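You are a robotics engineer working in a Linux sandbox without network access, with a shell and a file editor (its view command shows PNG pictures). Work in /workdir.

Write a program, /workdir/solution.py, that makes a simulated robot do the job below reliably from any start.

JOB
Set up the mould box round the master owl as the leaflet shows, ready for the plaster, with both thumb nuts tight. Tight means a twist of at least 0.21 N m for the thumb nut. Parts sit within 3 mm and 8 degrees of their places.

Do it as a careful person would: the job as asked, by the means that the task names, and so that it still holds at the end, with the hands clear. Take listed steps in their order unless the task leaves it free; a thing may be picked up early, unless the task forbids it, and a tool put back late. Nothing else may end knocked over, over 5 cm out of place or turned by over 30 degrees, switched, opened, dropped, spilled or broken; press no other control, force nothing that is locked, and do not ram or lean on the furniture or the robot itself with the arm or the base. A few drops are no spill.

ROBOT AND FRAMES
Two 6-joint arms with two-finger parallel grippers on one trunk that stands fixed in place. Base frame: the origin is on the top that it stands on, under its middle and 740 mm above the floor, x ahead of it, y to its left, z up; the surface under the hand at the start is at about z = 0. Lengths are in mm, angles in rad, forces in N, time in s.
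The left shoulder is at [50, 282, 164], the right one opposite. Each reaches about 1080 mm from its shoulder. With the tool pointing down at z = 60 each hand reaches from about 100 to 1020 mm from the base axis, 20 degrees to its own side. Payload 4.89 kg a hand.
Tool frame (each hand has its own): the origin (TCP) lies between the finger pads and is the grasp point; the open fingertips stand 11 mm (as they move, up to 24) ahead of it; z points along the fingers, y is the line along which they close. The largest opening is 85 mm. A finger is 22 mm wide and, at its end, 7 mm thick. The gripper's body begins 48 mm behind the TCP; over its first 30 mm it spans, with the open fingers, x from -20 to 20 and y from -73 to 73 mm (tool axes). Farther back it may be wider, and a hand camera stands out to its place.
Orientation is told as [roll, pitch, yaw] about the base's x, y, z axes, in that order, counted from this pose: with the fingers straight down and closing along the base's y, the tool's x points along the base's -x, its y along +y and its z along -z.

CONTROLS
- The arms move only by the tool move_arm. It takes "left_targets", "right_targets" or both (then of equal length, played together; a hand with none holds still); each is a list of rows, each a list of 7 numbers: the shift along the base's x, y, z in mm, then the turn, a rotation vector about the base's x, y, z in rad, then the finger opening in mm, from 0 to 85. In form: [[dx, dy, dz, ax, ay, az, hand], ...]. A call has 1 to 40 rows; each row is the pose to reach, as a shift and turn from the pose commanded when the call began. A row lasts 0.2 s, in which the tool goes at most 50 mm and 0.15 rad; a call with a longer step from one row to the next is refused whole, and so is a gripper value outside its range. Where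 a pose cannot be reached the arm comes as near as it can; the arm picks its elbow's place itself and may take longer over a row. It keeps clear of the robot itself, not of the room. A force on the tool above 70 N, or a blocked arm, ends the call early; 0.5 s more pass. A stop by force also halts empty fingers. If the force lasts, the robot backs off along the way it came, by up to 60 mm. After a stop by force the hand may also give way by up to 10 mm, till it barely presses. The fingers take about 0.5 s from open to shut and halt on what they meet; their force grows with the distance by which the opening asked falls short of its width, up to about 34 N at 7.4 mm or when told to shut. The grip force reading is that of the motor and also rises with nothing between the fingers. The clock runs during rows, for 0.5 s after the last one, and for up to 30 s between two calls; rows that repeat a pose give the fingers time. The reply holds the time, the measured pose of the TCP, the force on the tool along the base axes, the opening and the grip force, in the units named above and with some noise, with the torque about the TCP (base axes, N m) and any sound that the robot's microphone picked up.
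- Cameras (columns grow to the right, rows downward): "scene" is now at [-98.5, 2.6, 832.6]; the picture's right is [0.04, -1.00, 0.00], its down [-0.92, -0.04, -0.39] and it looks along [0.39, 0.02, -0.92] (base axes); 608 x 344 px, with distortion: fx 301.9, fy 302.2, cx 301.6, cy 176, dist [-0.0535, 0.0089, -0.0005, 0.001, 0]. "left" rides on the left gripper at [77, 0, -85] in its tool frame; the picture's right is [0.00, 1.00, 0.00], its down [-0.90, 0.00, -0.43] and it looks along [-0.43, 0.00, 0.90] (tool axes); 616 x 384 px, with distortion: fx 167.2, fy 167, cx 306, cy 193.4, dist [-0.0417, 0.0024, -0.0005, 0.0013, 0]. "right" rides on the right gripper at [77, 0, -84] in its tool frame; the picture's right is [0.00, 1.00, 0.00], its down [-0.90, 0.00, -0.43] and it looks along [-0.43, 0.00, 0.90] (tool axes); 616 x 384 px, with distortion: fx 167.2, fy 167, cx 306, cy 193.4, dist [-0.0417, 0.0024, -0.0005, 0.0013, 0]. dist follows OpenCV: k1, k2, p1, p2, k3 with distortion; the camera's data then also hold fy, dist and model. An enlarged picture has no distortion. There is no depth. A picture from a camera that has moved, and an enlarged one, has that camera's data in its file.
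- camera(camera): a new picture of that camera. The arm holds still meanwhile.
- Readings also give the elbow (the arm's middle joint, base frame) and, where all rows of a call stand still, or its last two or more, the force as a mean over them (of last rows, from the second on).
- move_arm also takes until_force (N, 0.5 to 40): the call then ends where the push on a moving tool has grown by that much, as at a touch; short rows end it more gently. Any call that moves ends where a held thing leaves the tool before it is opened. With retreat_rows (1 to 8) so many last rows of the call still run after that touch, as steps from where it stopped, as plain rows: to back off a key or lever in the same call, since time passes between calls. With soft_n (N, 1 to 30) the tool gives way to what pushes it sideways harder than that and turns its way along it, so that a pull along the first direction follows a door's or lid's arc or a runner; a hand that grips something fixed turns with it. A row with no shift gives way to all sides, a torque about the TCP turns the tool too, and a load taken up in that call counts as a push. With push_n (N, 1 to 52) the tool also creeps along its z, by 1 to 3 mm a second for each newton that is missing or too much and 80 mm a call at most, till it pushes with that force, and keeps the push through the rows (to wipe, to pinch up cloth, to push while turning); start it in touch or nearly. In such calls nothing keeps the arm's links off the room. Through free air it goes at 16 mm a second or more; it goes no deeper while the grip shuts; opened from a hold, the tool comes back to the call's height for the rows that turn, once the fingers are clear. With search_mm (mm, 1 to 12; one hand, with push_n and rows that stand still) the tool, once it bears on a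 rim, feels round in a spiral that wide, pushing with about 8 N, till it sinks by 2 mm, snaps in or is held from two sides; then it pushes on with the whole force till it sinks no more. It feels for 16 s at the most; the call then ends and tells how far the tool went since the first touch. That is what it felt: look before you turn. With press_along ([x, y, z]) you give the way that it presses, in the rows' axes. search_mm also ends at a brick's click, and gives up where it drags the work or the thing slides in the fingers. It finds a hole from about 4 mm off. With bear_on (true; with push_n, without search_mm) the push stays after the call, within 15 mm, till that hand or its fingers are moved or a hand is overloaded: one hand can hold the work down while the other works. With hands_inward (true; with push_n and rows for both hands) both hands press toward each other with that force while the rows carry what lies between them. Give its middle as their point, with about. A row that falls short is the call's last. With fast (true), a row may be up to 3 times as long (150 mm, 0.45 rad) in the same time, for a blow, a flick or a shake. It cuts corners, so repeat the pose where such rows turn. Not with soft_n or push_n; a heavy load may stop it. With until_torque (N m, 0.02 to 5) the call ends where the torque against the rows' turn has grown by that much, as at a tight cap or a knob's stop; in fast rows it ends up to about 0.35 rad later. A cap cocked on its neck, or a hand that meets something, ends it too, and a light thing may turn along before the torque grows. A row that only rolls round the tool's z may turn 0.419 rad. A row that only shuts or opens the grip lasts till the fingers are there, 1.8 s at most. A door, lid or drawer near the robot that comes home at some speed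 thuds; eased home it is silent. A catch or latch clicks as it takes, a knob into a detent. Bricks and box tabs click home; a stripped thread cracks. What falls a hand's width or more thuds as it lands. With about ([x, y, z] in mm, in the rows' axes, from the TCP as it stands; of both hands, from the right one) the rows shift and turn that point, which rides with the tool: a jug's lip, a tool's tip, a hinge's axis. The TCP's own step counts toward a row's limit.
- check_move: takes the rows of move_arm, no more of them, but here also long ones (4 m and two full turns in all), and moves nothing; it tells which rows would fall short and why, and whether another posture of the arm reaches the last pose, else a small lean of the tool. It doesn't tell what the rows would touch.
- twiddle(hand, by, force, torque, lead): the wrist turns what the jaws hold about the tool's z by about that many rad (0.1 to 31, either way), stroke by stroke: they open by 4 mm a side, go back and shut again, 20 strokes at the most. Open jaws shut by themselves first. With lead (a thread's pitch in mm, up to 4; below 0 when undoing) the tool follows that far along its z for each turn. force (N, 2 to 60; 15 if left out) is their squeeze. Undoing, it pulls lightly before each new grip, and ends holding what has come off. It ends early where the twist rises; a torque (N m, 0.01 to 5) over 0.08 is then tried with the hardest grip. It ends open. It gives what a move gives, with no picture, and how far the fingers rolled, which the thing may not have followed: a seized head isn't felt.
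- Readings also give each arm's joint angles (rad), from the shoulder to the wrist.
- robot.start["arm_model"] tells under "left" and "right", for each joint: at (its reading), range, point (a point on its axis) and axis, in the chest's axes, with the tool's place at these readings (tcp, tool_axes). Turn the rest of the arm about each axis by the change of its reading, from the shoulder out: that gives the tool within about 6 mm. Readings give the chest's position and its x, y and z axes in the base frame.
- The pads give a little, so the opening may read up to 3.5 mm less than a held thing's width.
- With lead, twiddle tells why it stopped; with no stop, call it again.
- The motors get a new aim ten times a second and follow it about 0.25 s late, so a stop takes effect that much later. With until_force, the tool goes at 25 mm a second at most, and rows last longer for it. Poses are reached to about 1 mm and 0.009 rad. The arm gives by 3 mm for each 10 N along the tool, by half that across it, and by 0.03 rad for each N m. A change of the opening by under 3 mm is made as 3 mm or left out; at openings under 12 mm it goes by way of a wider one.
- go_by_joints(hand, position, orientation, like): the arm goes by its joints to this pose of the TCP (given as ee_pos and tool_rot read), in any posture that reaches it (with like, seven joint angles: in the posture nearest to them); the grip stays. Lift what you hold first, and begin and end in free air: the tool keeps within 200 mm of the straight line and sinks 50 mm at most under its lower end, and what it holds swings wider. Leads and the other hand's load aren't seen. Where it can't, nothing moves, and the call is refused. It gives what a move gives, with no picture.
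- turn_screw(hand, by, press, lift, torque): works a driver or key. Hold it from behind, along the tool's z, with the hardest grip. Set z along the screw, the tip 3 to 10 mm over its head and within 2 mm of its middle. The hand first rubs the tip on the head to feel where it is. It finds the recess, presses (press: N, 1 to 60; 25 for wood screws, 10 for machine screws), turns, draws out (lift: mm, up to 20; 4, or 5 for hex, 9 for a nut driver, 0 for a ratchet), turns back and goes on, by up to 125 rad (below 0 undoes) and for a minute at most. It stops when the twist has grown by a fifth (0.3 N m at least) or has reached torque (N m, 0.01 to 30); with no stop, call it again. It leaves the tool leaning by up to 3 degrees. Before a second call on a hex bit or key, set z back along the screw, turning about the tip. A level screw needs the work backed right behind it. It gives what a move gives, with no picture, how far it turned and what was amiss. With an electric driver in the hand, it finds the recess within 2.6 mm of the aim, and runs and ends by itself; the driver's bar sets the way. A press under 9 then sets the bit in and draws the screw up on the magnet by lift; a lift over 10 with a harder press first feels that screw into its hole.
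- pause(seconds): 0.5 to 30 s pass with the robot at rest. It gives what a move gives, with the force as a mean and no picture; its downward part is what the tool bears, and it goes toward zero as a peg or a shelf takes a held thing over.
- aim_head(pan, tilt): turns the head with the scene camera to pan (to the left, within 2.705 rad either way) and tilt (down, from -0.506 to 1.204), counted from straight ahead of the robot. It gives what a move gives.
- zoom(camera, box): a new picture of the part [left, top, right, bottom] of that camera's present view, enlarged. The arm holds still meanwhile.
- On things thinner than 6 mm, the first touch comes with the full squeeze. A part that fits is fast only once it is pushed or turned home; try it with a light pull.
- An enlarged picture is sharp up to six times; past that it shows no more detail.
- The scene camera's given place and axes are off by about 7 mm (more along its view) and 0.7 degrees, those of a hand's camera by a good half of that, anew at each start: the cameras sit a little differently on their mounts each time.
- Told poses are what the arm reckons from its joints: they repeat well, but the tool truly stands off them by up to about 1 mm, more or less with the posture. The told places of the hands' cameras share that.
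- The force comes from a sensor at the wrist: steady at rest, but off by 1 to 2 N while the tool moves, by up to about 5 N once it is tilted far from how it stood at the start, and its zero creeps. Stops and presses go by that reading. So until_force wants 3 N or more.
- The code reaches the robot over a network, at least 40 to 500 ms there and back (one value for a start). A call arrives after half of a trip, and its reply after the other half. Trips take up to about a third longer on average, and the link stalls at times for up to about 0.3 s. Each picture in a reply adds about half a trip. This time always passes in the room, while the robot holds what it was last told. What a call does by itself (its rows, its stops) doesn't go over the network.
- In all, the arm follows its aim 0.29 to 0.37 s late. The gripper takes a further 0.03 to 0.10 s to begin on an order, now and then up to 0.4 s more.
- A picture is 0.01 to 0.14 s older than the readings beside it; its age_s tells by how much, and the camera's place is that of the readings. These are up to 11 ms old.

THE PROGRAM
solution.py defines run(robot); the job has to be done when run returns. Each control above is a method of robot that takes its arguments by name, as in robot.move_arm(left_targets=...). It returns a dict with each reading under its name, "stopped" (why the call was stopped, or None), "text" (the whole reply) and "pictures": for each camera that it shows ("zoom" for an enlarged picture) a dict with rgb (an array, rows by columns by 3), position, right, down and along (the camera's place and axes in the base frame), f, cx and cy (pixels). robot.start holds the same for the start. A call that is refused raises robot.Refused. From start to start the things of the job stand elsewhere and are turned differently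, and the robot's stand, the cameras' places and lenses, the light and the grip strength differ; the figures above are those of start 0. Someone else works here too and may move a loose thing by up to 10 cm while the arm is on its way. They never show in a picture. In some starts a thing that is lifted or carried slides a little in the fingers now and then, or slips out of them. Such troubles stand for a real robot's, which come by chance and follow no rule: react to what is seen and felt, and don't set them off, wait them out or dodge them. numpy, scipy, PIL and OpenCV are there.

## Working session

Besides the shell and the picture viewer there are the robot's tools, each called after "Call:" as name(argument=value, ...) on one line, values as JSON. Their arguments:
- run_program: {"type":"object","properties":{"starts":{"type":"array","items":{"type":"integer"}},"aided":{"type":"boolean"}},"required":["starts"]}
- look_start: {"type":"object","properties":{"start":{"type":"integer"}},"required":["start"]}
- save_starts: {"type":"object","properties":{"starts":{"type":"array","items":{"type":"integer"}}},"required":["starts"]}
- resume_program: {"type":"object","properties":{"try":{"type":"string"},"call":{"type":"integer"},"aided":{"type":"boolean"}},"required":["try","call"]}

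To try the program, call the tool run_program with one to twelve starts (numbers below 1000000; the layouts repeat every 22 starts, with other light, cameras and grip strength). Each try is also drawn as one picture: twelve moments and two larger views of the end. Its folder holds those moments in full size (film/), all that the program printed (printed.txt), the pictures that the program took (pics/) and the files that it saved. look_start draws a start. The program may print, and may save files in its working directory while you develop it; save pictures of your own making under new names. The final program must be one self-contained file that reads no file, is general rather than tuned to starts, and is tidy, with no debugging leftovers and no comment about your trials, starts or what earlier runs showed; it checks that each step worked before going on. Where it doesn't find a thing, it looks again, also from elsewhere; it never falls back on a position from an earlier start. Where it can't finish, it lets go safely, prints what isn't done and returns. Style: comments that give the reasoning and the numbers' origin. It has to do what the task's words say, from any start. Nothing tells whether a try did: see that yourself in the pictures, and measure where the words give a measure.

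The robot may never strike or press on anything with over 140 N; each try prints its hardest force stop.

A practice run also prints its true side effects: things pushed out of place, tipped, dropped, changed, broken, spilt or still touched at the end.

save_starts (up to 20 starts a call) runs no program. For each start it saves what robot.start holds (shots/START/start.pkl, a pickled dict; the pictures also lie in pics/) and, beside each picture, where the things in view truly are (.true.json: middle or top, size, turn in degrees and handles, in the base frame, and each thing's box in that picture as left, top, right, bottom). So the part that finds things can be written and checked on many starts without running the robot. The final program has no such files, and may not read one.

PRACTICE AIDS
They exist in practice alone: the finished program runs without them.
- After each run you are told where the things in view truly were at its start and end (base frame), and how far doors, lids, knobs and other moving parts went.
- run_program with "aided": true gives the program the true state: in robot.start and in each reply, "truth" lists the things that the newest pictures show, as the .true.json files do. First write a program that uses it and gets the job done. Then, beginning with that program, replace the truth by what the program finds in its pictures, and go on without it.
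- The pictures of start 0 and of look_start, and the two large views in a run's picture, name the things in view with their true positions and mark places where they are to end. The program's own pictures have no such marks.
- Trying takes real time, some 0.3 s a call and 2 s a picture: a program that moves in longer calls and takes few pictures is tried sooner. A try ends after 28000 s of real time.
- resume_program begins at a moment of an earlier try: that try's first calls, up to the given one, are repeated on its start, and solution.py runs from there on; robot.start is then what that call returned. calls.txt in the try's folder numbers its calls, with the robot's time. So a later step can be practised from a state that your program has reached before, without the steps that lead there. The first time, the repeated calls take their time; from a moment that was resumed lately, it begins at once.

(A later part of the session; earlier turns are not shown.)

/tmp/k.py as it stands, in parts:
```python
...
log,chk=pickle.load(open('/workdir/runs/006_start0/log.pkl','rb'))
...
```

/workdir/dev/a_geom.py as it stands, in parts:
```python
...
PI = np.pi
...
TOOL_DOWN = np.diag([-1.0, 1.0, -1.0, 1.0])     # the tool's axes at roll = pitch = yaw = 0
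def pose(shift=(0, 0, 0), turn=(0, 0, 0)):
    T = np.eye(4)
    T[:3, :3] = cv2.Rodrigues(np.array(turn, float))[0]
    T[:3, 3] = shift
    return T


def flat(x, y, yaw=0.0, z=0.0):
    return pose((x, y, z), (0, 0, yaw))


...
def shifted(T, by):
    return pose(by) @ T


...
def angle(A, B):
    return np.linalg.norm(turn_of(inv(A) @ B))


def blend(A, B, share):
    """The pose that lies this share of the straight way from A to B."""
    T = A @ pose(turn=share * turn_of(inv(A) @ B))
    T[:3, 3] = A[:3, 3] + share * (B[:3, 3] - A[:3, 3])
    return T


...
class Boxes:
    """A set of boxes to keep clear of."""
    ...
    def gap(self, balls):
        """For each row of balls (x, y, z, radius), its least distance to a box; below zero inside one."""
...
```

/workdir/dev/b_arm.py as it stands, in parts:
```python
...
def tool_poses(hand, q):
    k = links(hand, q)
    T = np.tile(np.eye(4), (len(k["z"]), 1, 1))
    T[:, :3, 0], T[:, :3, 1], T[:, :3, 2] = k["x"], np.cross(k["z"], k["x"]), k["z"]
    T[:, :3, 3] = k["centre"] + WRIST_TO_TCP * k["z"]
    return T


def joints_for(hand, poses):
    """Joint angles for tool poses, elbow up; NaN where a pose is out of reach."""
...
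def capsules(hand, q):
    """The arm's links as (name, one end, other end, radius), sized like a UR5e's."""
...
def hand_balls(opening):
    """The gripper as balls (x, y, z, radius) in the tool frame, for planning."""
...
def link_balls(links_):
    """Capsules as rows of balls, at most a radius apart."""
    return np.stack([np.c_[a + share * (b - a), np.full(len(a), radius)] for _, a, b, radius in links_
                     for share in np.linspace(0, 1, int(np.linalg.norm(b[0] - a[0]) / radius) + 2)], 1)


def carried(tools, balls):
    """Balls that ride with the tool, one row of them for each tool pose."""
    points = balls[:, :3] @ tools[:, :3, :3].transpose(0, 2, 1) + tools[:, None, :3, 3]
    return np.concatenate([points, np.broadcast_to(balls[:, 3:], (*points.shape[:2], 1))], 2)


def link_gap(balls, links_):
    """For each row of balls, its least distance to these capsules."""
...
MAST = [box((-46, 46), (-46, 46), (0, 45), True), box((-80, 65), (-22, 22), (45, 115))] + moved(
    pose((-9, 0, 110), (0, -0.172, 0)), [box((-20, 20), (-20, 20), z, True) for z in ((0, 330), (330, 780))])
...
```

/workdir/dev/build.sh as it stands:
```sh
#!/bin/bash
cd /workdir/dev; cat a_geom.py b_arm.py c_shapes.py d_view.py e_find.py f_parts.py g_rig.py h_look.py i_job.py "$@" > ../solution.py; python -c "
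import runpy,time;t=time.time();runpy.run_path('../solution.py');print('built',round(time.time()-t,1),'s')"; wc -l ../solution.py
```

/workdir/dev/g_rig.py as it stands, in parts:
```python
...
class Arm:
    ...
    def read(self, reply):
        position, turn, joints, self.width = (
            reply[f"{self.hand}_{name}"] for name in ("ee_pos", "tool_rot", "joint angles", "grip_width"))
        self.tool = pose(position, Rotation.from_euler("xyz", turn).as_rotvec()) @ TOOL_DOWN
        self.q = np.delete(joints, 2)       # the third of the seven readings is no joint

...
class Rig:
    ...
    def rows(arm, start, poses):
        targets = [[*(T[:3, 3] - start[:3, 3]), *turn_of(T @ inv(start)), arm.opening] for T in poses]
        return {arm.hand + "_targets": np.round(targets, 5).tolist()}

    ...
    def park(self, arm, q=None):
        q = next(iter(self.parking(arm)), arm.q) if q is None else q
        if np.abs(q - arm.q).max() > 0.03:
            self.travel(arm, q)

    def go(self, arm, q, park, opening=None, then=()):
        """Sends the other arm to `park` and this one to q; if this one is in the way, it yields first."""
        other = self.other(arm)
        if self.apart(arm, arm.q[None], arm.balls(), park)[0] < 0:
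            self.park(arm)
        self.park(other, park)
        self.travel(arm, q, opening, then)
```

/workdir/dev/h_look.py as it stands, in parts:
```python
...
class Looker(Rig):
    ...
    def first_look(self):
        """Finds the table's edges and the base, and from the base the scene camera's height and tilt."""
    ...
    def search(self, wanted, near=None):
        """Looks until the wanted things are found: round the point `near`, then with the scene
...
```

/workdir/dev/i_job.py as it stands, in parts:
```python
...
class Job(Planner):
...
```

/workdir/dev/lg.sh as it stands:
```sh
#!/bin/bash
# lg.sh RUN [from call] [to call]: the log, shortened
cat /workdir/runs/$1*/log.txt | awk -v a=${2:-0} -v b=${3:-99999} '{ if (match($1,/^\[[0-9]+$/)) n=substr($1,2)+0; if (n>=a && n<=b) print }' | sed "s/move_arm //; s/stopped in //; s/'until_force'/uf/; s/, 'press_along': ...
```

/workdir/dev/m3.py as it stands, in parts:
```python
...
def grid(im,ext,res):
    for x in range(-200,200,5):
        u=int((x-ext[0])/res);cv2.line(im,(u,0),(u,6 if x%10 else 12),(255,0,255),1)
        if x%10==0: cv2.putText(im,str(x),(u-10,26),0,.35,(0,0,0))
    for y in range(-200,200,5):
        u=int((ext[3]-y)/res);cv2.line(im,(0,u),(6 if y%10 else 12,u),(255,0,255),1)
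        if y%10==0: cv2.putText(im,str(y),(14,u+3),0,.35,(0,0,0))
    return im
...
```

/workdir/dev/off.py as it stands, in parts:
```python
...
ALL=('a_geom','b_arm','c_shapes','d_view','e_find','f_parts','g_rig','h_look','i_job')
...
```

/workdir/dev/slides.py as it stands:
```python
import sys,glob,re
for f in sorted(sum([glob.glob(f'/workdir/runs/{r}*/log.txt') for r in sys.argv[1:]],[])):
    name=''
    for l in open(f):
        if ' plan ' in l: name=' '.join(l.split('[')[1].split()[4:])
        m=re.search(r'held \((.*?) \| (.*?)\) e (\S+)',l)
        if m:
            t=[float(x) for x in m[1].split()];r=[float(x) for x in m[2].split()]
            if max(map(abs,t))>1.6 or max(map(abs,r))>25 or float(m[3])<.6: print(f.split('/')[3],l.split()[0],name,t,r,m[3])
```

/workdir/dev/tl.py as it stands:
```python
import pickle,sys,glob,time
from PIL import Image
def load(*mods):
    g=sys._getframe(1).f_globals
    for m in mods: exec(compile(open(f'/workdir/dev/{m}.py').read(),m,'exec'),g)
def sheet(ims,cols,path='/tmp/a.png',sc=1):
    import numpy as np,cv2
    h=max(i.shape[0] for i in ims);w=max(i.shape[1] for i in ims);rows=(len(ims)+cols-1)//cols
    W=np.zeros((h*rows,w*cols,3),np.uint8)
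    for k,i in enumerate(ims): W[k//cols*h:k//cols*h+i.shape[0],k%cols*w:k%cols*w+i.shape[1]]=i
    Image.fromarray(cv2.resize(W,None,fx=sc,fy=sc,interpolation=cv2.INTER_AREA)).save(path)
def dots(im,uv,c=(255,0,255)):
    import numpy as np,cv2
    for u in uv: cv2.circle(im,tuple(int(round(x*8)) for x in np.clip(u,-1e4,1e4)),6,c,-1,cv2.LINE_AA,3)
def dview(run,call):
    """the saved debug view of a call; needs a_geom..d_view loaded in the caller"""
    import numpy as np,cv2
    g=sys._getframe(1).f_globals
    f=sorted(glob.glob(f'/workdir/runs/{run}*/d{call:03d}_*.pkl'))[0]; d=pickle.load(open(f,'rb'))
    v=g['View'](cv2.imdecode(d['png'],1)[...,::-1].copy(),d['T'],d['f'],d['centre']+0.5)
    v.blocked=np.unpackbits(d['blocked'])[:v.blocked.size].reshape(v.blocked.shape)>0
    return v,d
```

```bash
cd /workdir/dev; cat > e6.py <<'EOF'
import pickle
def run(robot):
    J=Job(robot); J.first_look(); rng=np.random.default_rng(1); out=[]
    L,R=J.arms['left'],J.arms['right']
    def sample(arm,centre,rad,ang,n,lo=-2,hi=62):
        other=J.other(arm); k=0
        while k<n:
            a=rng.uniform(*ang); d=rng.uniform(*rad); w=rng.choice([20,40,85])
            B=flat(centre[0]+d*np.cos(a),centre[1]+d*np.sin(a),rng.uniform(-PI,PI),rng.uniform(25,50))@TOOL_DOWN@pose(turn=[0,rng.choice([0,0,-.26,.26,-.52,.52,-.78,.78]),0])
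            M=shifted(B,-90*B[:3,2]); q=joints_for(arm.hand,[blend(arm.tool,M,s) for s in np.linspace(0,1,7)]+[B])
            if np.isnan(q).any() or np.abs(np.diff(q[:,5])).max()>1 or angle(arm.tool,M)>2.6: continue
            body=np.concatenate([link_balls(capsules(arm.hand,q)[7:]),carried(tool_poses(arm.hand,q),hand_balls(w))],1)
            g=np.minimum.reduce([link_gap(body,capsules(arm.hand,q)[:4]),link_gap(body,capsules(other.hand,other.q)),Boxes(MAST).gap(body)])
            if not lo<g[-1]<min(hi,58) or g[:-1].min()<g[-1]-3: continue
            arm.opening=float(w); r=robot.check_move(**J.rows(arm,arm.tool,[M,B])); k+=1
            out.append((arm.hand,B,w,r['text'],q[-1],other.q.copy()))
        arm.opening=85.
    def to(arm,x,y,z,yaw,park):
        J.go(arm,joints_for(arm.hand,flat(x,y,yaw,z)@TOOL_DOWN)[0],np.array(park))
    to(L,330,-330,170,-0.9,(0.6,-0.15,0.5,0.35,PI/2,0))
    sample(L,(60,-420),(110,230),(-0.7,1.2),260)
    to(R,330,330,170,0.9,(-0.05,-0.1,1.6,1.5,PI/2,0)) if 0 else None
    J.park(L); to(R,330,-380,170,-0.3,(-0.45,-0.1,1.6,1.5,PI/2,0))
    sample(R,(60,-420),(110,280),(-1.0,1.8),300)
    to(R,230,-130,170,0.5,(-0.45,-0.1,1.6,1.5,PI/2,0))
    sample(R,(0,0),(60,190),(-2,1),260,hi=45)
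    pickle.dump(out,open('chk.pkl','wb')); print(len(out),sum('meet' in o[3] for o in out))
EOF
./build.sh e6.py
```

```text
built 0.5 s
1735 ../solution.py
```

Call:
run_program(starts=[0], aided=true)

```text
start 0: the program ran to its end; ended at 126 s after 844 calls; force stops 0; side effects: none; picture: runs/019_start0/film.png
truly, at the start (base frame, mm): mould base middle [301.0, 74.0, 57.0], turned -94.0 degrees; long mould board middle [295.0, 342.0, 41.0], turned -115.0 degrees; short mould board middle [212.0, 380.0, 37.0], turned -115.0 degrees; long mould board middle [337.0, 322.0, 41.0], turned -115.0 degrees; short mould board middle [253.0, 361.0, 37.0], turned -115.0 degrees; clay bed half middle [216.0, -210.0, 8.0], turned -83.0 degrees; clay bed half middle [285.0, -185.0, 8.0], turned -89.0 degrees; master owl middle [355.0, -113.0, 19.0], turned 82.0 degrees; pouring plug middle [445.0, 65.0, 13.0], turned 127.0 degrees; register stud middle [40.0, -158.0, 12.0], turned -24.0 degrees; register stud middle [502.0, -321.0, 12.0], turned -68.0 degrees; register stud middle [376.0, -366.0, 12.0], turned 93.0 degrees; register stud middle [467.0, -50.0, 12.0], turned -55.0 degrees; clamp claw middle [112.0, -291.0, 9.0], turned 42.0 degrees; clamp claw middle [77.0, -210.0, 9.0], turned -37.0 degrees; thumb nut middle [98.0, 123.0, 9.0], turned -179.0 degrees
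truly, at the end (base frame, mm): mould base middle [301.0, 74.0, 57.0], turned -94.0 degrees; long mould board middle [295.0, 342.0, 41.0], turned -115.0 degrees; short mould board middle [212.0, 380.0, 37.0], turned -115.0 degrees; long mould board middle [337.0, 322.0, 41.0], turned -115.0 degrees; short mould board middle [253.0, 361.0, 37.0], turned -115.0 degrees; clay bed half middle [216.0, -210.0, 8.0], turned -83.0 degrees; clay bed half middle [285.0, -185.0, 8.0], turned -89.0 degrees; master owl middle [355.0, -113.0, 19.0], turned 82.0 degrees; pouring plug middle [445.0, 65.0, 13.0], turned 127.0 degrees; register stud middle [40.0, -158.0, 12.0], turned -24.0 degrees; register stud middle [502.0, -321.0, 12.0], turned -68.0 degrees; register stud middle [376.0, -366.0, 12.0], turned 93.0 degrees; register stud middle [467.0, -50.0, 12.0], turned -55.0 degrees; clamp claw middle [112.0, -291.0, 9.0], turned 42.0 degrees; clamp claw middle [77.0, -210.0, 9.0], turned -37.0 degrees; thumb nut middle [98.0, 123.0, 9.0], turned -179.0 degrees
820 238
```

```bash
cd /workdir/dev; cat > u3.py <<'EOF'
from off import *
import re,collections
load(*ALL)
D=pickle.load(open('../runs/019_start0/chk.pkl','rb'))
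def tag(t):
    m=re.search(r'\(row (\d): (.*?);',t); return 'ok' if not m else m[2]
for name,S in (('other foot',D[:260]),('own',D[260:560]),('mast',D[560:])):
    print(name,collections.Counter(tag(d[3]) for d in S))
    rows=[]
    for hand,B,w,t,q,oq in S:
        if tag(t)!='ok' and 'meet' not in t: continue
        body=np.concatenate([link_balls(capsules(hand,q)[7:]),carried(tool_poses(hand,q),hand_balls(w))],1)
        g=min(link_gap(body,capsules(hand,q)[:4])[0],link_gap(body,capsules('right' if hand=='left' else 'left',oq))[0],Boxes(MAST).gap(body)[0])
        rows.append((w,g,'meet' in t))
    rows=np.array(rows)
    for w in (20,40,85):
        r=rows[rows[:,0]==w]; print('  ',w,' '.join('%d:%d/%d'%(lo,r[(r[:,1]>=lo)&(r[:,1]<lo+6),2].sum(),((r[:,1]>=lo)&(r[:,1]<lo+6)).sum()) for lo in range(-2,58,6)))
EOF
python u3.py
```

```text
other foot Counter({'ok': 154, "the arm would meet the robot's body": 58, 'the arm would meet the other arm': 48})
   20 -2:8/8 4:8/9 10:7/9 16:2/5 22:5/10 28:6/15 34:5/12 40:1/13 46:0/8 52:0/7
   40 -2:5/6 4:4/5 10:6/7 16:2/7 22:5/10 28:1/10 34:2/10 40:1/4 46:0/11 52:0/13
   85 -2:8/8 4:8/8 10:8/8 16:5/6 22:9/15 28:0/6 34:0/8 40:0/12 46:0/5 52:0/5
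own Counter({'ok': 194, "the arm would meet the robot's body": 106})
   20 -2:3/3 4:3/3 10:2/3 16:5/8 22:7/13 28:11/13 34:8/20 40:1/16 46:0/15 52:0/12
   40 -2:1/2 4:1/1 10:7/11 16:4/6 22:2/5 28:12/15 34:6/12 40:0/21 46:0/12 52:0/17
   85 -2:4/4 4:2/2 10:2/4 16:4/5 22:3/5 28:12/18 34:6/17 40:0/19 46:0/10 52:0/8
mast Counter({'ok': 234, "the arm would meet the robot's body": 24, 'the arm would meet the other arm': 2})
   20 -2:2/9 4:1/18 10:2/13 16:1/8 22:2/17 28:3/12 34:1/13 40:0/8 46:0/0 52:0/0
   40 -2:3/13 4:0/8 10:3/9 16:1/9 22:1/12 28:2/15 34:0/7 40:0/7 46:0/0 52:0/0
   85 -2:0/11 4:0/9 10:0/13 16:0/11 22:2/9 28:2/12 34:0/9 40:0/8 46:0/0 52:0/0
```

```bash
cd /workdir/dev; cat > u3.py <<'EOF'
from off import *
import re,collections
load(*ALL)
D=pickle.load(open('../runs/019_start0/chk.pkl','rb'))
def tag(t):
    m=re.search(r'\(row (\d): (.*?);',t); return 'ok' if not m else m[2]
import matplotlib; matplotlib.use('Agg'); import matplotlib.pyplot as P
f,ax=P.subplots(3,3,figsize=(16,13))
for r,(name,S,c) in enumerate((('other foot',D[:260],(60,-420)),('own',D[260:560],(60,-420)),('mast',D[560:],(0,0)))):
    B=np.array([d[1] for d in S]); col=[{'ok':'g',"the arm would meet the robot's body":'r'}.get(tag(d[3]),'m') for d in S]
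    def dist(p): return np.hypot(*((B[:,:3,:3]@np.array(p,float)+B[:,:3,3])[:,:2]-c).T)
    for k,(p,q) in enumerate((((0,0,0),(0,0,-130)),((0,0,0),(77,0,-90)),((0,0,0),None))):
        y=dist(q) if q else np.minimum(dist((0,60,-50)),dist((0,-60,-50)))
        ax[r,k].scatter(dist(p),y,c=col,s=[d[2]/3+3 for d in S]); ax[r,k].set_title(f'{name} {p} vs {q}'); ax[r,k].grid()
P.tight_layout(); P.savefig('/tmp/a.png',dpi=80)
EOF
python u3.py
```

```text
Traceback (most recent call last):
  File "/workdir/dev/u3.py", line 7, in <module>
    import matplotlib; matplotlib.use('Agg'); import matplotlib.pyplot as P
    ^^^^^^^^^^^^^^^^^
ModuleNotFoundError: No module named 'matplotlib'
```

View /tmp/a.png

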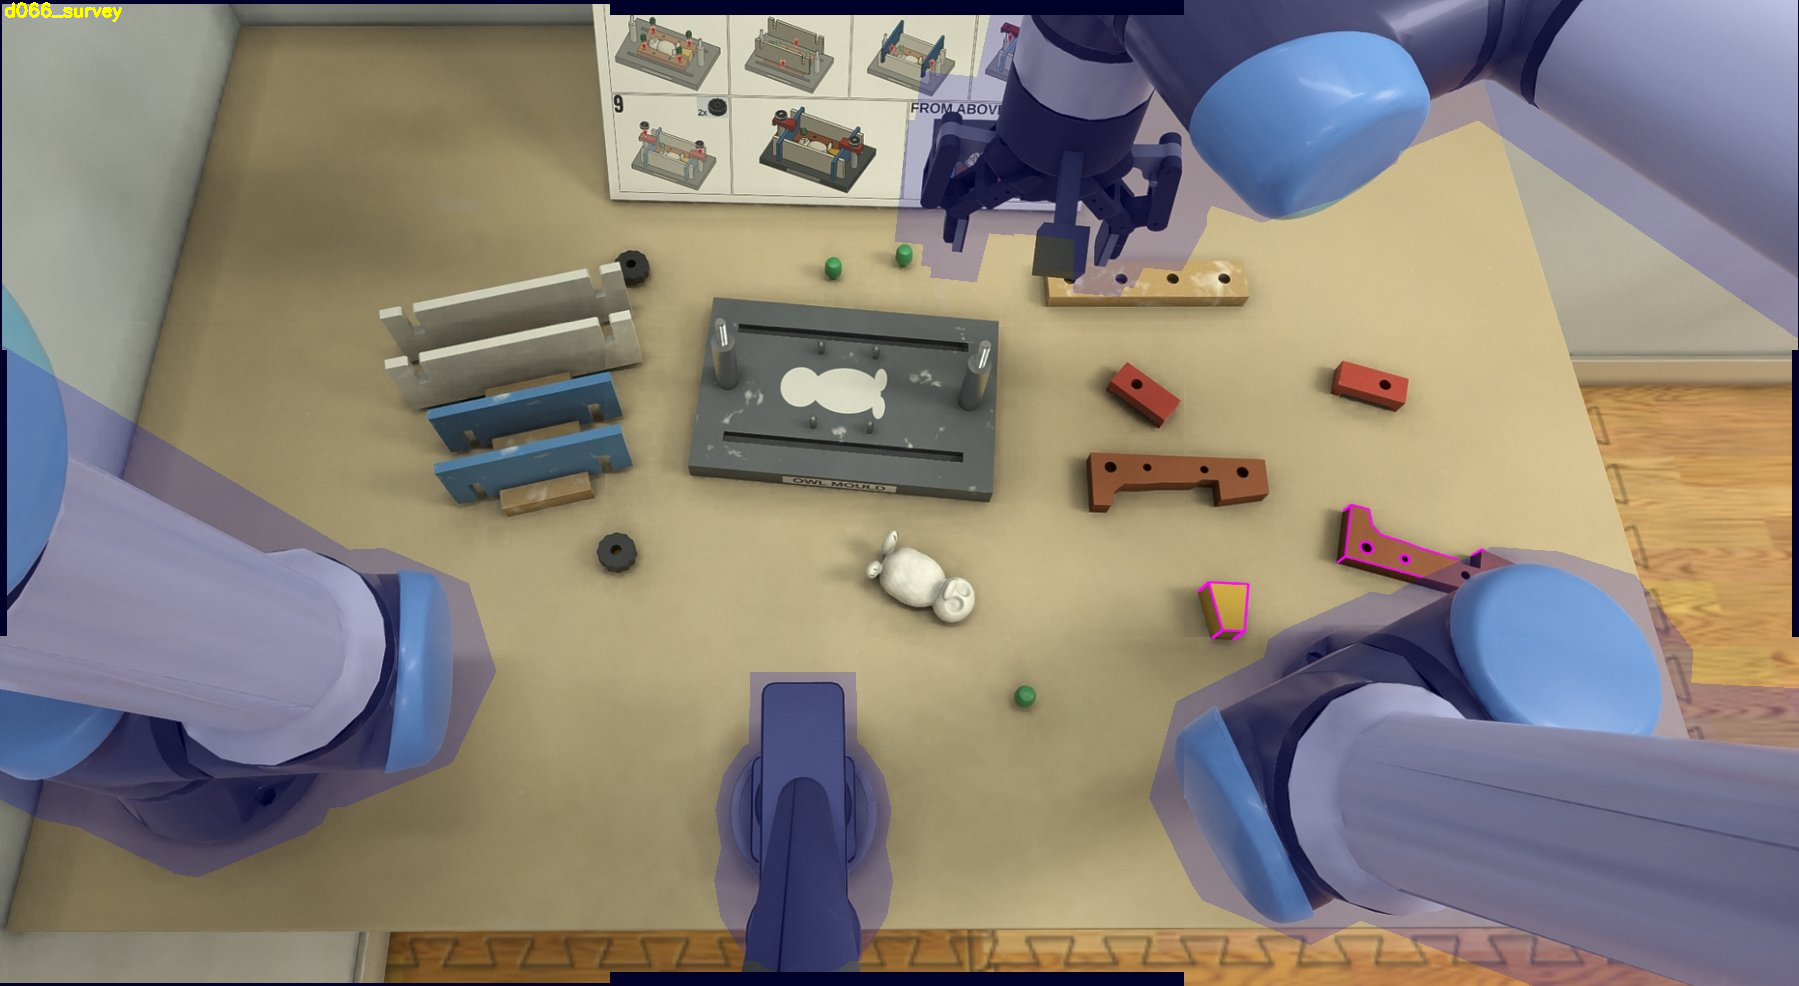

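```bash
cd /workdir/dev; cat > u3.py <<'EOF'
from off import *
import re,collections
load(*ALL)
D=pickle.load(open('../runs/019_start0/chk.pkl','rb'))
def tag(t):
    m=re.search(r'\(row (\d): (.*?);',t); return 'ok' if not m else m[2]
for name,S in (('other foot',D[:260]),('own',D[260:560]),('mast',D[560:])):
    hand=S[0][0]; q=np.array([d[4] for d in S]); oq=np.array([d[5] for d in S]); T=tool_poses(hand,q)
    y=np.array([tag(d[3])!='ok' for d in S]); W=np.array([d[2] for d in S])
    links_=capsules('right',oq if hand=='left' else q)
    H=np.array([hand_balls(w) for w in W]); P=np.concatenate([np.einsum('nij,nkj->nki',T[:,:3,:3],H[...,:3])+T[:,None,:3,3],H[...,3:]],2)
    groups={'tips':P[:,(H[0,:,2]>-25)],'knuck':P[:,(H[0,:,2]<=-25)&(np.abs(H[0,:,0])<30)&(np.abs(H[0,:,1])>20)],'cam':P[:,4:6],'body':P[:,:4],'wrist':link_balls(capsules(hand,q)[7:])}
    F={}
    for g,b in groups.items():
        if name=='mast':
            for i,m in enumerate(MAST): F[g,i]=Boxes([m]).gap(b)
        else:
            for l in links_[:4]: F[g,l[0]]=link_gap(b,[l])
    if name=='mast':
        for l in capsules(hand,q)[3:7]: F[l[0],'mast']=Boxes(MAST).gap(link_balls([l]))
    print(name,y.sum(),len(y))
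    # the largest margin for each pair that flags no free sample, and what it explains
    left=y.copy()
    for it in range(8):
        best=max(F,key=lambda k:(left&(F[k]<np.sort(F[k][~y])[0])).sum()); m=np.sort(F[best][~y])[0]; n=(left&(F[best]<m)).sum()
        if not n: break
        print('   ',best,'margin %.1f'%m,'explains',n); left&=~(F[best]<m)
    print('    unexplained',left.sum()); print('    ',{k:round(float(np.min(v[~y])),0) for k,v in F.items() if np.min(v[~y])<50})
EOF
python u3.py
```

```text
other foot 106 260
    ('knuck', 'column') margin 34.7 explains 59
    ('cam', 'column') margin 14.9 explains 14
    ('tips', 'column') margin 42.5 explains 8
    ('wrist', 'column') margin 40.7 explains 8
    ('knuck', 'shoulder') margin 31.5 explains 3
    ('knuck', 'foot') margin 28.0 explains 2
    ('cam', 'shoulder') margin 8.2 explains 1
    unexplained 11
     {('tips', 'foot'): 18.0, ('tips', 'column'): 42.0, ('knuck', 'foot'): 28.0, ('knuck', 'column'): 35.0, ('knuck', 'shoulder'): 31.0, ('cam', 'foot'): 38.0, ('cam', 'column'): 15.0, ('cam', 'shoulder'): 8.0, ('cam', 'upper'): 32.0, ('body', 'foot'): 42.0, ('body', 'column'): 16.0, ('body', 'shoulder'): 24.0, ('body', 'upper'): 35.0, ('wrist', 'column'): 41.0, ('wrist', 'shoulder'): 43.0}
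own 106 300
    ('wrist', 'column') margin 85.3 explains 74
    ('cam', 'upper') margin 29.6 explains 14
    ('body', 'shoulder') margin 30.5 explains 6
    ('knuck', 'column') margin 53.9 explains 5
    ('wrist', 'upper') margin 34.5 explains 2
    ('tips', 'column') margin 36.8 explains 1
    unexplained 4
     {('tips', 'foot'): 16.0, ('tips', 'column'): 37.0, ('knuck', 'foot'): 41.0, ('knuck', 'shoulder'): 36.0, ('knuck', 'upper'): 44.0, ('cam', 'column'): 26.0, ('cam', 'shoulder'): 4.0, ('cam', 'upper'): 30.0, ('body', 'shoulder'): 31.0, ('body', 'upper'): 49.0, ('wrist', 'shoulder'): 39.0, ('wrist', 'upper'): 34.0}
mast 26 260
    ('knuck', 2) margin 24.3 explains 4
    ('knuck', 0) margin 14.6 explains 2
    ('knuck', 1) margin -1.7 explains 1
    unexplained 19
     {('tips', 0): 2.0, ('tips', 1): -2.0, ('tips', 2): 49.0, ('knuck', 0): 15.0, ('knuck', 1): -2.0, ('knuck', 2): 24.0, ('cam', 0): 33.0, ('cam', 1): 0.0, ('cam', 2): 4.0, ('body', 0): 35.0, ('body', 1): -2.0, ('body', 2): 3.0, ('wrist', 1): 9.0, ('wrist', 2): 1.0, ('wrist1', 'mast'): 9.0}
```

```bash
cd /workdir/dev; cat > u4.py <<'EOF'
from off import *
import re,collections
from scipy.optimize import minimize
load(*ALL)
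D=pickle.load(open('../runs/019_start0/chk.pkl','rb'))
def tag(t):
    m=re.search(r'\(row (\d): (.*?);',t); return 'ok' if not m else m[2]
def prep(S):
    hand=S[0][0]; q=np.array([d[4] for d in S]); oq=np.array([d[5] for d in S]); T=tool_poses(hand,q)
    return hand,q,oq,T,np.array([tag(d[3]) for d in S]),np.array([d[2] for d in S])
def seg(P,a,b):
    ax=b-a; s=np.clip(((P-a)*ax).sum(-1)/(ax*ax).sum(-1),0,1); return np.linalg.norm(P-a-s[...,None]*ax,axis=-1)
hand,q,oq,T,t,W=prep(D[:260])
def pts(T,p): return np.einsum('nij,kj->nki',T[:,:3,:3],np.array(p,float))+T[:,None,:3,3]
for label in ("the arm would meet the robot's body",'the arm would meet the other arm'):
  y=t==label; use=y|(t=='ok')
  def model(p):
    # a flat slab: two lines at +-p[0], from p[1] to p[2]; plus a round body
    zs=np.linspace(p[1],p[2],9); A=pts(T,[(0,s*p[0],z) for s in(-1,0,1) for z in zs]); B=pts(T,[(0,0,z) for z in np.linspace(-242,p[6],9)])
    a,b=np.array([60,-420,p[4]]),np.array([60,-420,p[5]])
    return np.minimum(seg(A,a,b).min(1)-p[3],seg(B,a,b).min(1)-p[7])
  def loss(p): g=model(p); return np.logaddexp(0,np.where(y,g,-g)/1.5)[use].sum()
  best=min((minimize(loss,np.array([30,-100,-20,120,0,120,-100,130.])+np.random.default_rng(i).normal(0,15,8),method='Powell') for i in range(12)),key=lambda r:r.fun)
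  g=model(best.x); print(label,best.x.round(),'loss %.1f'%best.fun,'errors',((g<0)!=y)[use].sum(),np.sort(g[use&((g<0)!=y)]).round())
EOF
time python u4.py
```

```text
the arm would meet the robot's body [  50.  -81.  -24.  121.   -4.  583. -624.  143.] loss 64.8 errors 17 [-13.  -3.  -3.  -2.  -1.  -1.  -1.  -1.   0.   1.   1.   2.   4.   5.   6.   9.  27.]
the arm would meet the other arm [ 62. -98. -98. 113.  -8. 442. -69. 150.] loss 117.2 errors 23 [-8. -8. -8. -7. -6. -3. -3. -3. -2. -1. -0.  0.  2.  4.  9. 10. 10. 10. 13. 13. 13. 15. 20.]
real	0m33.489s
user	0m32.609s
sys	0m0.086s
```

```bash
cd /workdir/dev; cat > u5.py <<'EOF'
from off import *
import re,collections
from scipy.optimize import minimize
load(*ALL)
D=pickle.load(open('../runs/019_start0/chk.pkl','rb'))
def tag(t):
    m=re.search(r'\(row (\d): (.*?);',t); return 'ok' if not m else m[2]
S=D[:560]
y=np.array([tag(d[3])!='ok' for d in S]); own=np.arange(560)>=260
T=np.array([d[1] for d in S]); Q=np.array([d[4] if d[0]=='right' else d[5] for d in S]); L=capsules('right',Q)[:4]
wr=np.concatenate([link_balls(capsules('left',np.array([d[4] for d in S[:260]]))[7:]),link_balls(capsules('right',Q[260:])[7:])])
WG=np.array([link_gap(wr,[l]) for l in L])
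def pts(p): return np.einsum('nij,kj->nki',T[:,:3,:3],p[:,:3])+T[:,None,:3,3]
def model(p):
    b=np.array([(0,s*p[0],p[1],p[2]) for s in(-1,1)]+[(0,s*p[3],p[4],p[5]) for s in(-1,1)]+[(0,0,p[6],p[7])]+[(0,0,p[13],p[14])])
    P=np.concatenate([pts(b),np.broadcast_to(b[:,3:],(560,len(b),1))],2)
    m=np.array([p[8],30,p[9],p[10]])[:,None]
    G=np.array([link_gap(P,[l]) for l in L])
    return np.minimum((G-m).min(0),(WG-m-p[11]).min(0))
def loss(p): g=model(p); return np.minimum(np.logaddexp(0,np.where(y,g,-g)/1.5),6).sum()+(((p-p0)/40)**2).sum()
p0=np.array([45,-10,15,50,-60,25,-120,45,20,30,30,5,0,-60,40.])
best=min((minimize(loss,p0+np.random.default_rng(i).normal(0,6,len(p0)),method='Powell',options=dict(maxfev=3000)) for i in range(8)),key=lambda r:r.fun)
g=model(best.x); e=(g<0)!=y; print(best.x.round(),'loss %.1f'%best.fun,'errors',e.sum(),np.sort(g[e&~own]).round(),np.sort(g[e&own]).round())
for i in np.nonzero(e&(np.abs(g)>8))[0]: print(i,g[i].round(),S[i][3][20:160],T[i,:3,3].round(),S[i][4].round(2))
EOF
time python u5.py
```

```text
[  44.   -6.   17.   59.  -46.   25. -137.   54.   23.   33.   29.    9.   -0.  -61.   54.] loss 159.7 errors 45 [-10.  -5.  -3.  -3.  -3.  -1.  -1.  -1.  -0.   0.   1.   1.   3.   3.   3.   3.   7.   7.   7.  13.  14.  15.  16.  20.  26.  27.] [-4. -3. -3. -2. -2. -1. -0. -0.  0.  0.  1.  1.  2.  3. 14. 16. 17. 22. 22.]
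16 13.0  short: row 2 (row 2: the arm would meet the other arm; short by 20.0 mm and 0.0 rad; no clear posture reaches the last pose from here; it d [ 196. -382.   29.] [1.16 0.93 1.04 1.91 1.32 1.36]
54 20.0  short: row 2 (row 2: the arm would meet the other arm; short by 63.0 mm and 0.0 rad; no clear posture reaches the last pose from here; it d [ 219. -379.   47.] [1.21 0.91 1.01 1.92 1.57 1.42]
84 27.0  short: row 1, 2 (row 1: the arm would meet the robot's body; short by 12.0 mm and 0.0 rad; no clear posture reaches the last pose from here [ 229. -455.   30.] [1.23 1.18 0.53 1.71 1.57 0.37]
103 26.0  short: row 2 (row 2: the arm would meet the other arm; short by 45.0 mm and 0.0 rad; no clear posture reaches the last pose from here; it d [ 229. -433.   37.] [1.22 1.09 0.69 1.78 1.57 1.1 ]
117 16.0  short: row 2 (row 2: the arm would meet the other arm; short by 75.0 mm and 0.0 rad; no clear posture reaches the last pose from here; it d [ 220. -431.   28.] [1.23 1.08 0.73 1.81 1.57 0.81]
141 15.0  short: row 2 (row 2: the arm would meet the other arm; short by 87.0 mm and 0.0 rad; no clear posture reaches the last pose from here; it d [ 192. -330.   47.] [1.22 0.78 1.26 2.04 1.57 1.58]
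148 -10.0 h [ 202. -390.   44.] [1.19 0.84 1.25 2.29 1.41 2.5 ]
253 14.0  short: row 2 (row 2: the arm would meet the other arm; short by 13.0 mm and 0.0 rad; no clear posture reaches the last pose from here; it d [ 200. -392.   44.] [1.16 0.91 1.04 1.95 1.31 1.57]
288 22.0 l short: row 2 (row 2: the arm would meet the robot's body; short by 35.0 mm and 0.0 rad; no clear posture reaches the last pose from here;  [ 259. -388.   42.] [-0.63 -0.51  2.72  1.95  1.53  0.15]
309 14.0 l short: row 2 (row 2: the arm would meet the robot's body; short by 17.0 mm and 0.0 rad; no clear posture reaches the last pose from here;  [ 140. -240.   36.] [ 0.19 -0.34  2.67  1.82  1.46  0.2 ]
493 22.0 l short: row 2 (row 2: the arm would meet the robot's body; short by 30.0 mm and 0.0 rad; no clear posture reaches the last pose from here;  [ 177. -263.   43.] [ 0.17 -0.51  2.72  1.94  1.57  0.02]
507 17.0 l short: row 2 (row 2: the arm would meet the robot's body; short by 20.0 mm and 0.0 rad; no clear posture reaches the last pose from here;  [  55. -211.   31.] [ 0.81 -0.45  2.73  2.03  1.51  0.21]
537 16.0 l short: row 2 (row 2: the arm would meet the robot's body; short by 46.0 mm and 0.0 rad; no clear posture reaches the last pose from here;  [ 206. -540.   39.] [-1.47 -0.54  2.74  1.94  1.57 -0.01]
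real	0m36.572s
user	0m36.199s
sys	0m0.121s
```

```bash
cd /workdir/dev; python - <<'EOF'
s=open('u5.py').read()
s=s.replace("+[(0,0,p[13],p[14])])","+[(0,0,p[13],p[14]),(p[15],0,p[16],p[17])])").replace("0,-60,40.])","0,-60,40.,70,-90,25])")
s=s.replace("p0=np.array([45,-10,15,50,-60,25,-120,45,20,30,30,5,","p0=np.array([44,-6,17,59,-46,25,-130,45,23,20,29,9,")
open('u5.py','w').write(s)
EOF
time python u5.py
```

```text
[  41.   -6.    4.   62.  -66.   20. -124.   52.   36.   15.   42.   -4.   -0.  -63.   35.   73. -106.   14.] loss 68.5 errors 22 [-3. -3. -1. -0.  0.  2.  2.  3.  4. 10. 14. 19.] [-3. -2. -2. -1. -1. -0.  0.  1.  1.  2.]
27 10.0  short: row 1, 2 (row 1: the arm would meet the robot's body; short by 3.0 mm and 0.052 rad; no clear posture reaches the last pose from her [ 211. -438.   45.] [ 1.24  1.08  0.68  1.77  1.57 -2.15]
84 19.0  short: row 1, 2 (row 1: the arm would meet the robot's body; short by 12.0 mm and 0.0 rad; no clear posture reaches the last pose from here [ 229. -455.   30.] [1.23 1.18 0.53 1.71 1.57 0.37]
201 14.0  short: row 1, 2 (row 1: the arm would meet the robot's body; short by 53.0 mm and 0.733 rad; no clear posture reaches the last pose from he [ 266. -474.   27.] [ 1.26  1.22  0.5   1.84  1.8  -2.04]
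real	0m50.648s
user	0m50.104s
sys	0m0.128s
```

```bash
cd /workdir/dev; grep -n "slipped" ../runs/*/log.txt ../runs/*/printed.txt | cut -c1-150; W=260 ./lg.sh 013 | grep -B8 -A8 slipped | head -40; python slides.py 013 014 015 016 017 018 | cut -c1-150
```

```text
../runs/010_start0/log.txt:7:[97 134s] TROUBLE the owl slipped out of the hand
../runs/015_start1/log.txt:258:[403 765s] TROUBLE the thumb nut slipped out of the hand
../runs/015_start2/log.txt:244:[388 808s] TROUBLE the thumb nut slipped out of the hand
../runs/010_start0/printed.txt:1:[97] TROUBLE the owl slipped out of the hand
../runs/015_start1/printed.txt:4:Trying again: the thumb nut slipped out of the hand.
../runs/015_start2/printed.txt:3:Trying again: the thumb nut slipped out of the hand.
014_start3 [269 10 short board [1.62, -0.03, 0.04] [5.0, 5.0, -1.0] 0.97
014_start3 [330 13 claw [-1.04, -0.5, 0.8] [1.0, 27.0, -0.0] 0.86
015_start1 [107 2 owl [0.47, -0.43, -0.48] [2.0, 39.0, 17.0] 0.77
015_start1 [121 2 owl [-1.74, -0.11, -0.86] [1.0, 39.0, 12.0] 0.79
015_start1 [272 9 long board [-1.75, 0.09, -0.27] [-1.0, -10.0, -2.0] 0.95
015_start1 [347 12 claw [-0.52, 0.04, 0.25] [-0.0, 30.0, 0.0] 0.98
015_start1 [383 14 thumb nut [-2.78, -0.8, 3.96] [1.0, 13.0, 1.0] 0.76
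015_start2 [87 1 clay half [-1.55, 0.82, 0.44] [1.0, 41.0, -9.0] 1.00
015_start2 [108 2 owl [0.26, 0.64, -0.73] [-4.0, 45.0, -18.0] 0.80
015_start2 [231 8 long board [-1.52, 0.13, 0.34] [1.0, 27.0, 0.0] 0.93
015_start2 [272 10 short board [0.08, -1.09, -0.46] [1.0, 29.0, 0.0] 0.98
015_start2 [367 14 thumb nut [-1.38, -0.75, -0.65] [1.0, 108.0, -0.0] 0.77
015_start4 [102 2 owl [-0.09, 0.93, -0.87] [-2.0, -4.0, 36.0] 0.76
015_start4 [174 5 stud [1.73, 0.01, 0.27] [-3.0, 6.0, 0.0] 0.97
015_start4 [254 9 long board [-1.86, 1.18, -0.15] [-0.0, 14.0, -3.0] 0.99
015_start4 [287 10 short board [1.62, 0.23, -0.51] [1.0, -79.0, -3.0] 1.00
015_start5 [65 1 clay half [-1.62, 0.45, 0.01] [-1.0, 6.0, -4.0] 0.93
015_start5 [83 2 owl [0.63, -0.47, -0.26] [3.0, 44.0, -5.0] 0.78
015_start5 [124 4 stud [-1.67, 0.35, -0.31] [1.0, 10.0, -0.0] 0.98
015_start5 [221 9 long board [-0.7, 1.67, -0.76] [-0.0, -4.0, 0.0] 0.97
015_start5 [241 10 short board [-0.94, 0.28, 0.55] [-0.0, 26.0, -0.0] 0.97
015_start5 [282 12 claw [-3.1, 0.27, 0.6] [-0.0, 24.0, -1.0] 0.99
015_start5 [312 13 claw [2.13, 0.19, 1.0] [-1.0, -11.0, -1.0] 0.98
015_start5 [332 14 thumb nut [-1.2, -0.02, -0.63] [0.0, 102.0, -0.0] 0.77
018_start7 [100 1 clay half [2.5, -0.33, 2.34] [0.0, 31.0, -20.0] 0.90
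018_start7 [121 2 owl [-0.23, -0.18, -0.96] [5.0, 38.0, 1.0] 0.68
018_start8 [105 1 clay half [0.58, 0.27, 0.71] [0.0, -52.0, -14.0] 0.98
018_start8 [168 3 plug [4.13, -0.15, 0.07] [-3.0, -37.0, -2.0] 0.99
018_start8 [336 10 short board [1.32, 1.1, 0.45] [-0.0, -46.0, 0.0] 1.00
018_start8 [358 11 short board [1.22, 1.08, 0.07] [-0.0, -27.0, 1.0] 1.00
018_start8 [384 12 claw [-0.06, 0.21, 0.54] [-0.0, -37.0, -2.0] 0.99
018_start9 [125 2 owl [2.64, -0.13, -0.81] [-0.0, 2.0, 3.0] 0.74
018_start9 [367 12 claw [-2.03, -0.16, 0.83] [1.0, -4.0, -4.0] 0.97
```

```bash
cd /workdir/dev; cat > u6.py <<'EOF'
from off import *
import re
load(*ALL)
D=pickle.load(open('../runs/019_start0/chk.pkl','rb'))[560:]
G=np.array([(0,s*41,-6,4) for s in(-1,1)]+[(0,s*62,-66,20) for s in(-1,1)]+[(0,0,-124,52),(0,0,-63,35),(73,0,-106,14.)])
q=np.array([d[4] for d in D]);T=tool_poses('right',q);y=np.array(['meet' in d[3] for d in D])
B=np.concatenate([carried(T,G),link_balls(capsules('right',q)[6:])],1)
Boxes.FAR=200
F=np.array([Boxes([m]).gap(B) for m in MAST]+[Boxes(MAST).gap(link_balls([l])) for l in capsules('right',q)[3:6]]).T
print('free min',np.sort(F[~y],0)[:4].round().T.tolist())
for i in np.nonzero(y)[0]: print(F[i].round(),T[i,:3,3].round(),q[i].round(1),re.search(r'\(row (\d)',D[i][3])[1],re.search(r'short by (\S+)',D[i][3])[1],'other' in D[i][3][:80])
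EOF
python u6.py
```

```text
free min [[19.0, 19.0, 20.0, 24.0], [-9.0, -8.0, -7.0, -6.0], [1.0, 11.0, 15.0, 15.0], [117.0, 123.0, 127.0, 128.0], [128.0, 130.0, 144.0, 157.0], [108.0, 110.0, 125.0, 140.0], [78.0, 93.0, 93.0, 121.0]]
[ 66.  54.  98. 200. 200. 200. 200.] [128. -63.  42.] [ 0.6 -0.1  2.8  2.9  1.1 -1.1] 2 53.0 False
[103.  94. 124. 200. 200. 200. 200.] [ 143. -117.   32.] [ 0.7 -0.2  2.8  2.7  1.4 -0.9] 2 14.0 False
[ 17.   4.  22. 137. 200. 200. 200.] [ 64. -61.  48.] [ 1.2 -0.   2.5  2.4  1.6 -0.4] 2 13.0 False
[ 14.   6.  37. 184. 200. 200. 156.] [-11. -96.  25.] [1.7 0.1 2.6 2.8 2.1 1.4] 2 24.0 False
[ 17.  10.  12. 133. 200. 200. 200.] [ 40. -90.  49.] [ 1.2 -0.1  2.6  2.4  1.6  0.3] 2 13.0 False
[ 79.  68. 103. 200. 200. 200. 200.] [  44. -133.   27.] [ 0.9 -0.3  2.8  2.5  1.3 -1.5] 2 24.0 False
[  9.  11.  26. 200. 200. 200. 200.] [-33. -87.  49.] [ 1.  -0.2  2.8  2.6  1.1 -1.5] 2 17.0 False
[ 20.  25.  43. 192. 200. 200. 200.] [   8. -101.   34.] [1.6 0.1 2.7 3.1 2.  1. ] 2 6.0 False
[ 24.  13.  27. 192. 200. 200. 200.] [ 82. -82.  31.] [1.3 0.2 2.8 3.4 1.9 0.6] 2 27.0 False
[ 46.  42.  99. 200. 120. 100. 200.] [102.  46.  46.] [1.2 0.6 1.6 1.4 1.5 0. ] 1 12.0 True
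[ 65.  63. 115. 200. 200. 200. 200.] [ 97. -66.  38.] [ 0.5 -0.1  2.8  2.5  0.8 -1.8] 2 31.0 False
[ 14.   3.  20. 199. 200. 200. 116.] [  36. -110.   32.] [1.7 0.2 2.5 2.5 2.3 1.9] 2 4.0 False
[  5.  -9.  -6. 120. 200. 200. 197.] [ -3. -92.  42.] [ 1.3 -0.1  2.6  2.5  1.6  1.1] 2 89.0 False
[ 74.  68.  94. 200. 200. 200. 200.] [  30. -164.   27.] [ 0.9 -0.4  2.8  2.3  1.3  1.2] 2 10.0 False
[ 38.  45.  74. 200. 200. 200. 200.] [ -10. -100.   29.] [1.6 0.2 2.8 3.3 1.9 0.7] 2 31.0 False
[ 55.  62.  64. 195. 200. 200. 200.] [ -23. -128.   31.] [ 1.2 -0.3  2.8  2.7  1.3  2.1] 2 28.0 False
[  7.  -0.   4. 150. 200. 200. 200.] [-39. -90.  42.] [ 1.3 -0.1  2.6  2.5  1.3  1.7] 2 23.0 False
[ 79.  75.  94. 200. 200. 200. 200.] [ 119. -109.   34.] [ 0.8 -0.2  2.8  2.8  1.4 -0.6] 2 20.0 False
[ 18.   6.  73. 200. 200. 198. 200.] [96.  6. 31.] [ 0.7  0.2  2.7  3.   0.8 -1.5] 2 11.0 False
[ 11.  19.  48. 200. 200. 200. 200.] [-15. -90.  31.] [ 0.9 -0.2  2.8  2.7  1.1 -1.5] 2 31.0 False
[ 53.  58.  92. 200. 200. 200. 200.] [ -25. -107.   48.] [1.9 0.3 2.8 3.6 2.2 0.8] 1 86.0 False
[ 75.  82.  90. 196. 200. 200. 200.] [  -8. -180.   25.] [ 1.5 -0.2  2.8  2.6  1.8  1.3] 2 4.0 False
[ 19.  -2.  62. 200. 200. 200. 200.] [80. 35. 49.] [ 0.9  0.2  2.3  2.4  1.1 -1.8] 2 7.0 False
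[ 46.  42. 105. 200. 116.  97. 200.] [104.  43.  26.] [1.2 0.6 1.7 1.5 1.5 0.1] 1 9.0 True
[ 75.  76. 106. 200. 200. 200. 200.] [ -30. -135.   42.] [ 1.8 -0.   2.8  3.1  2.   0.9] 2 17.0 False
[ 83.  67. 134. 200. 200. 200. 200.] [142. -55.  42.] [ 0.4 -0.   2.8  2.7  0.8  1.5] 2 32.0 False
```

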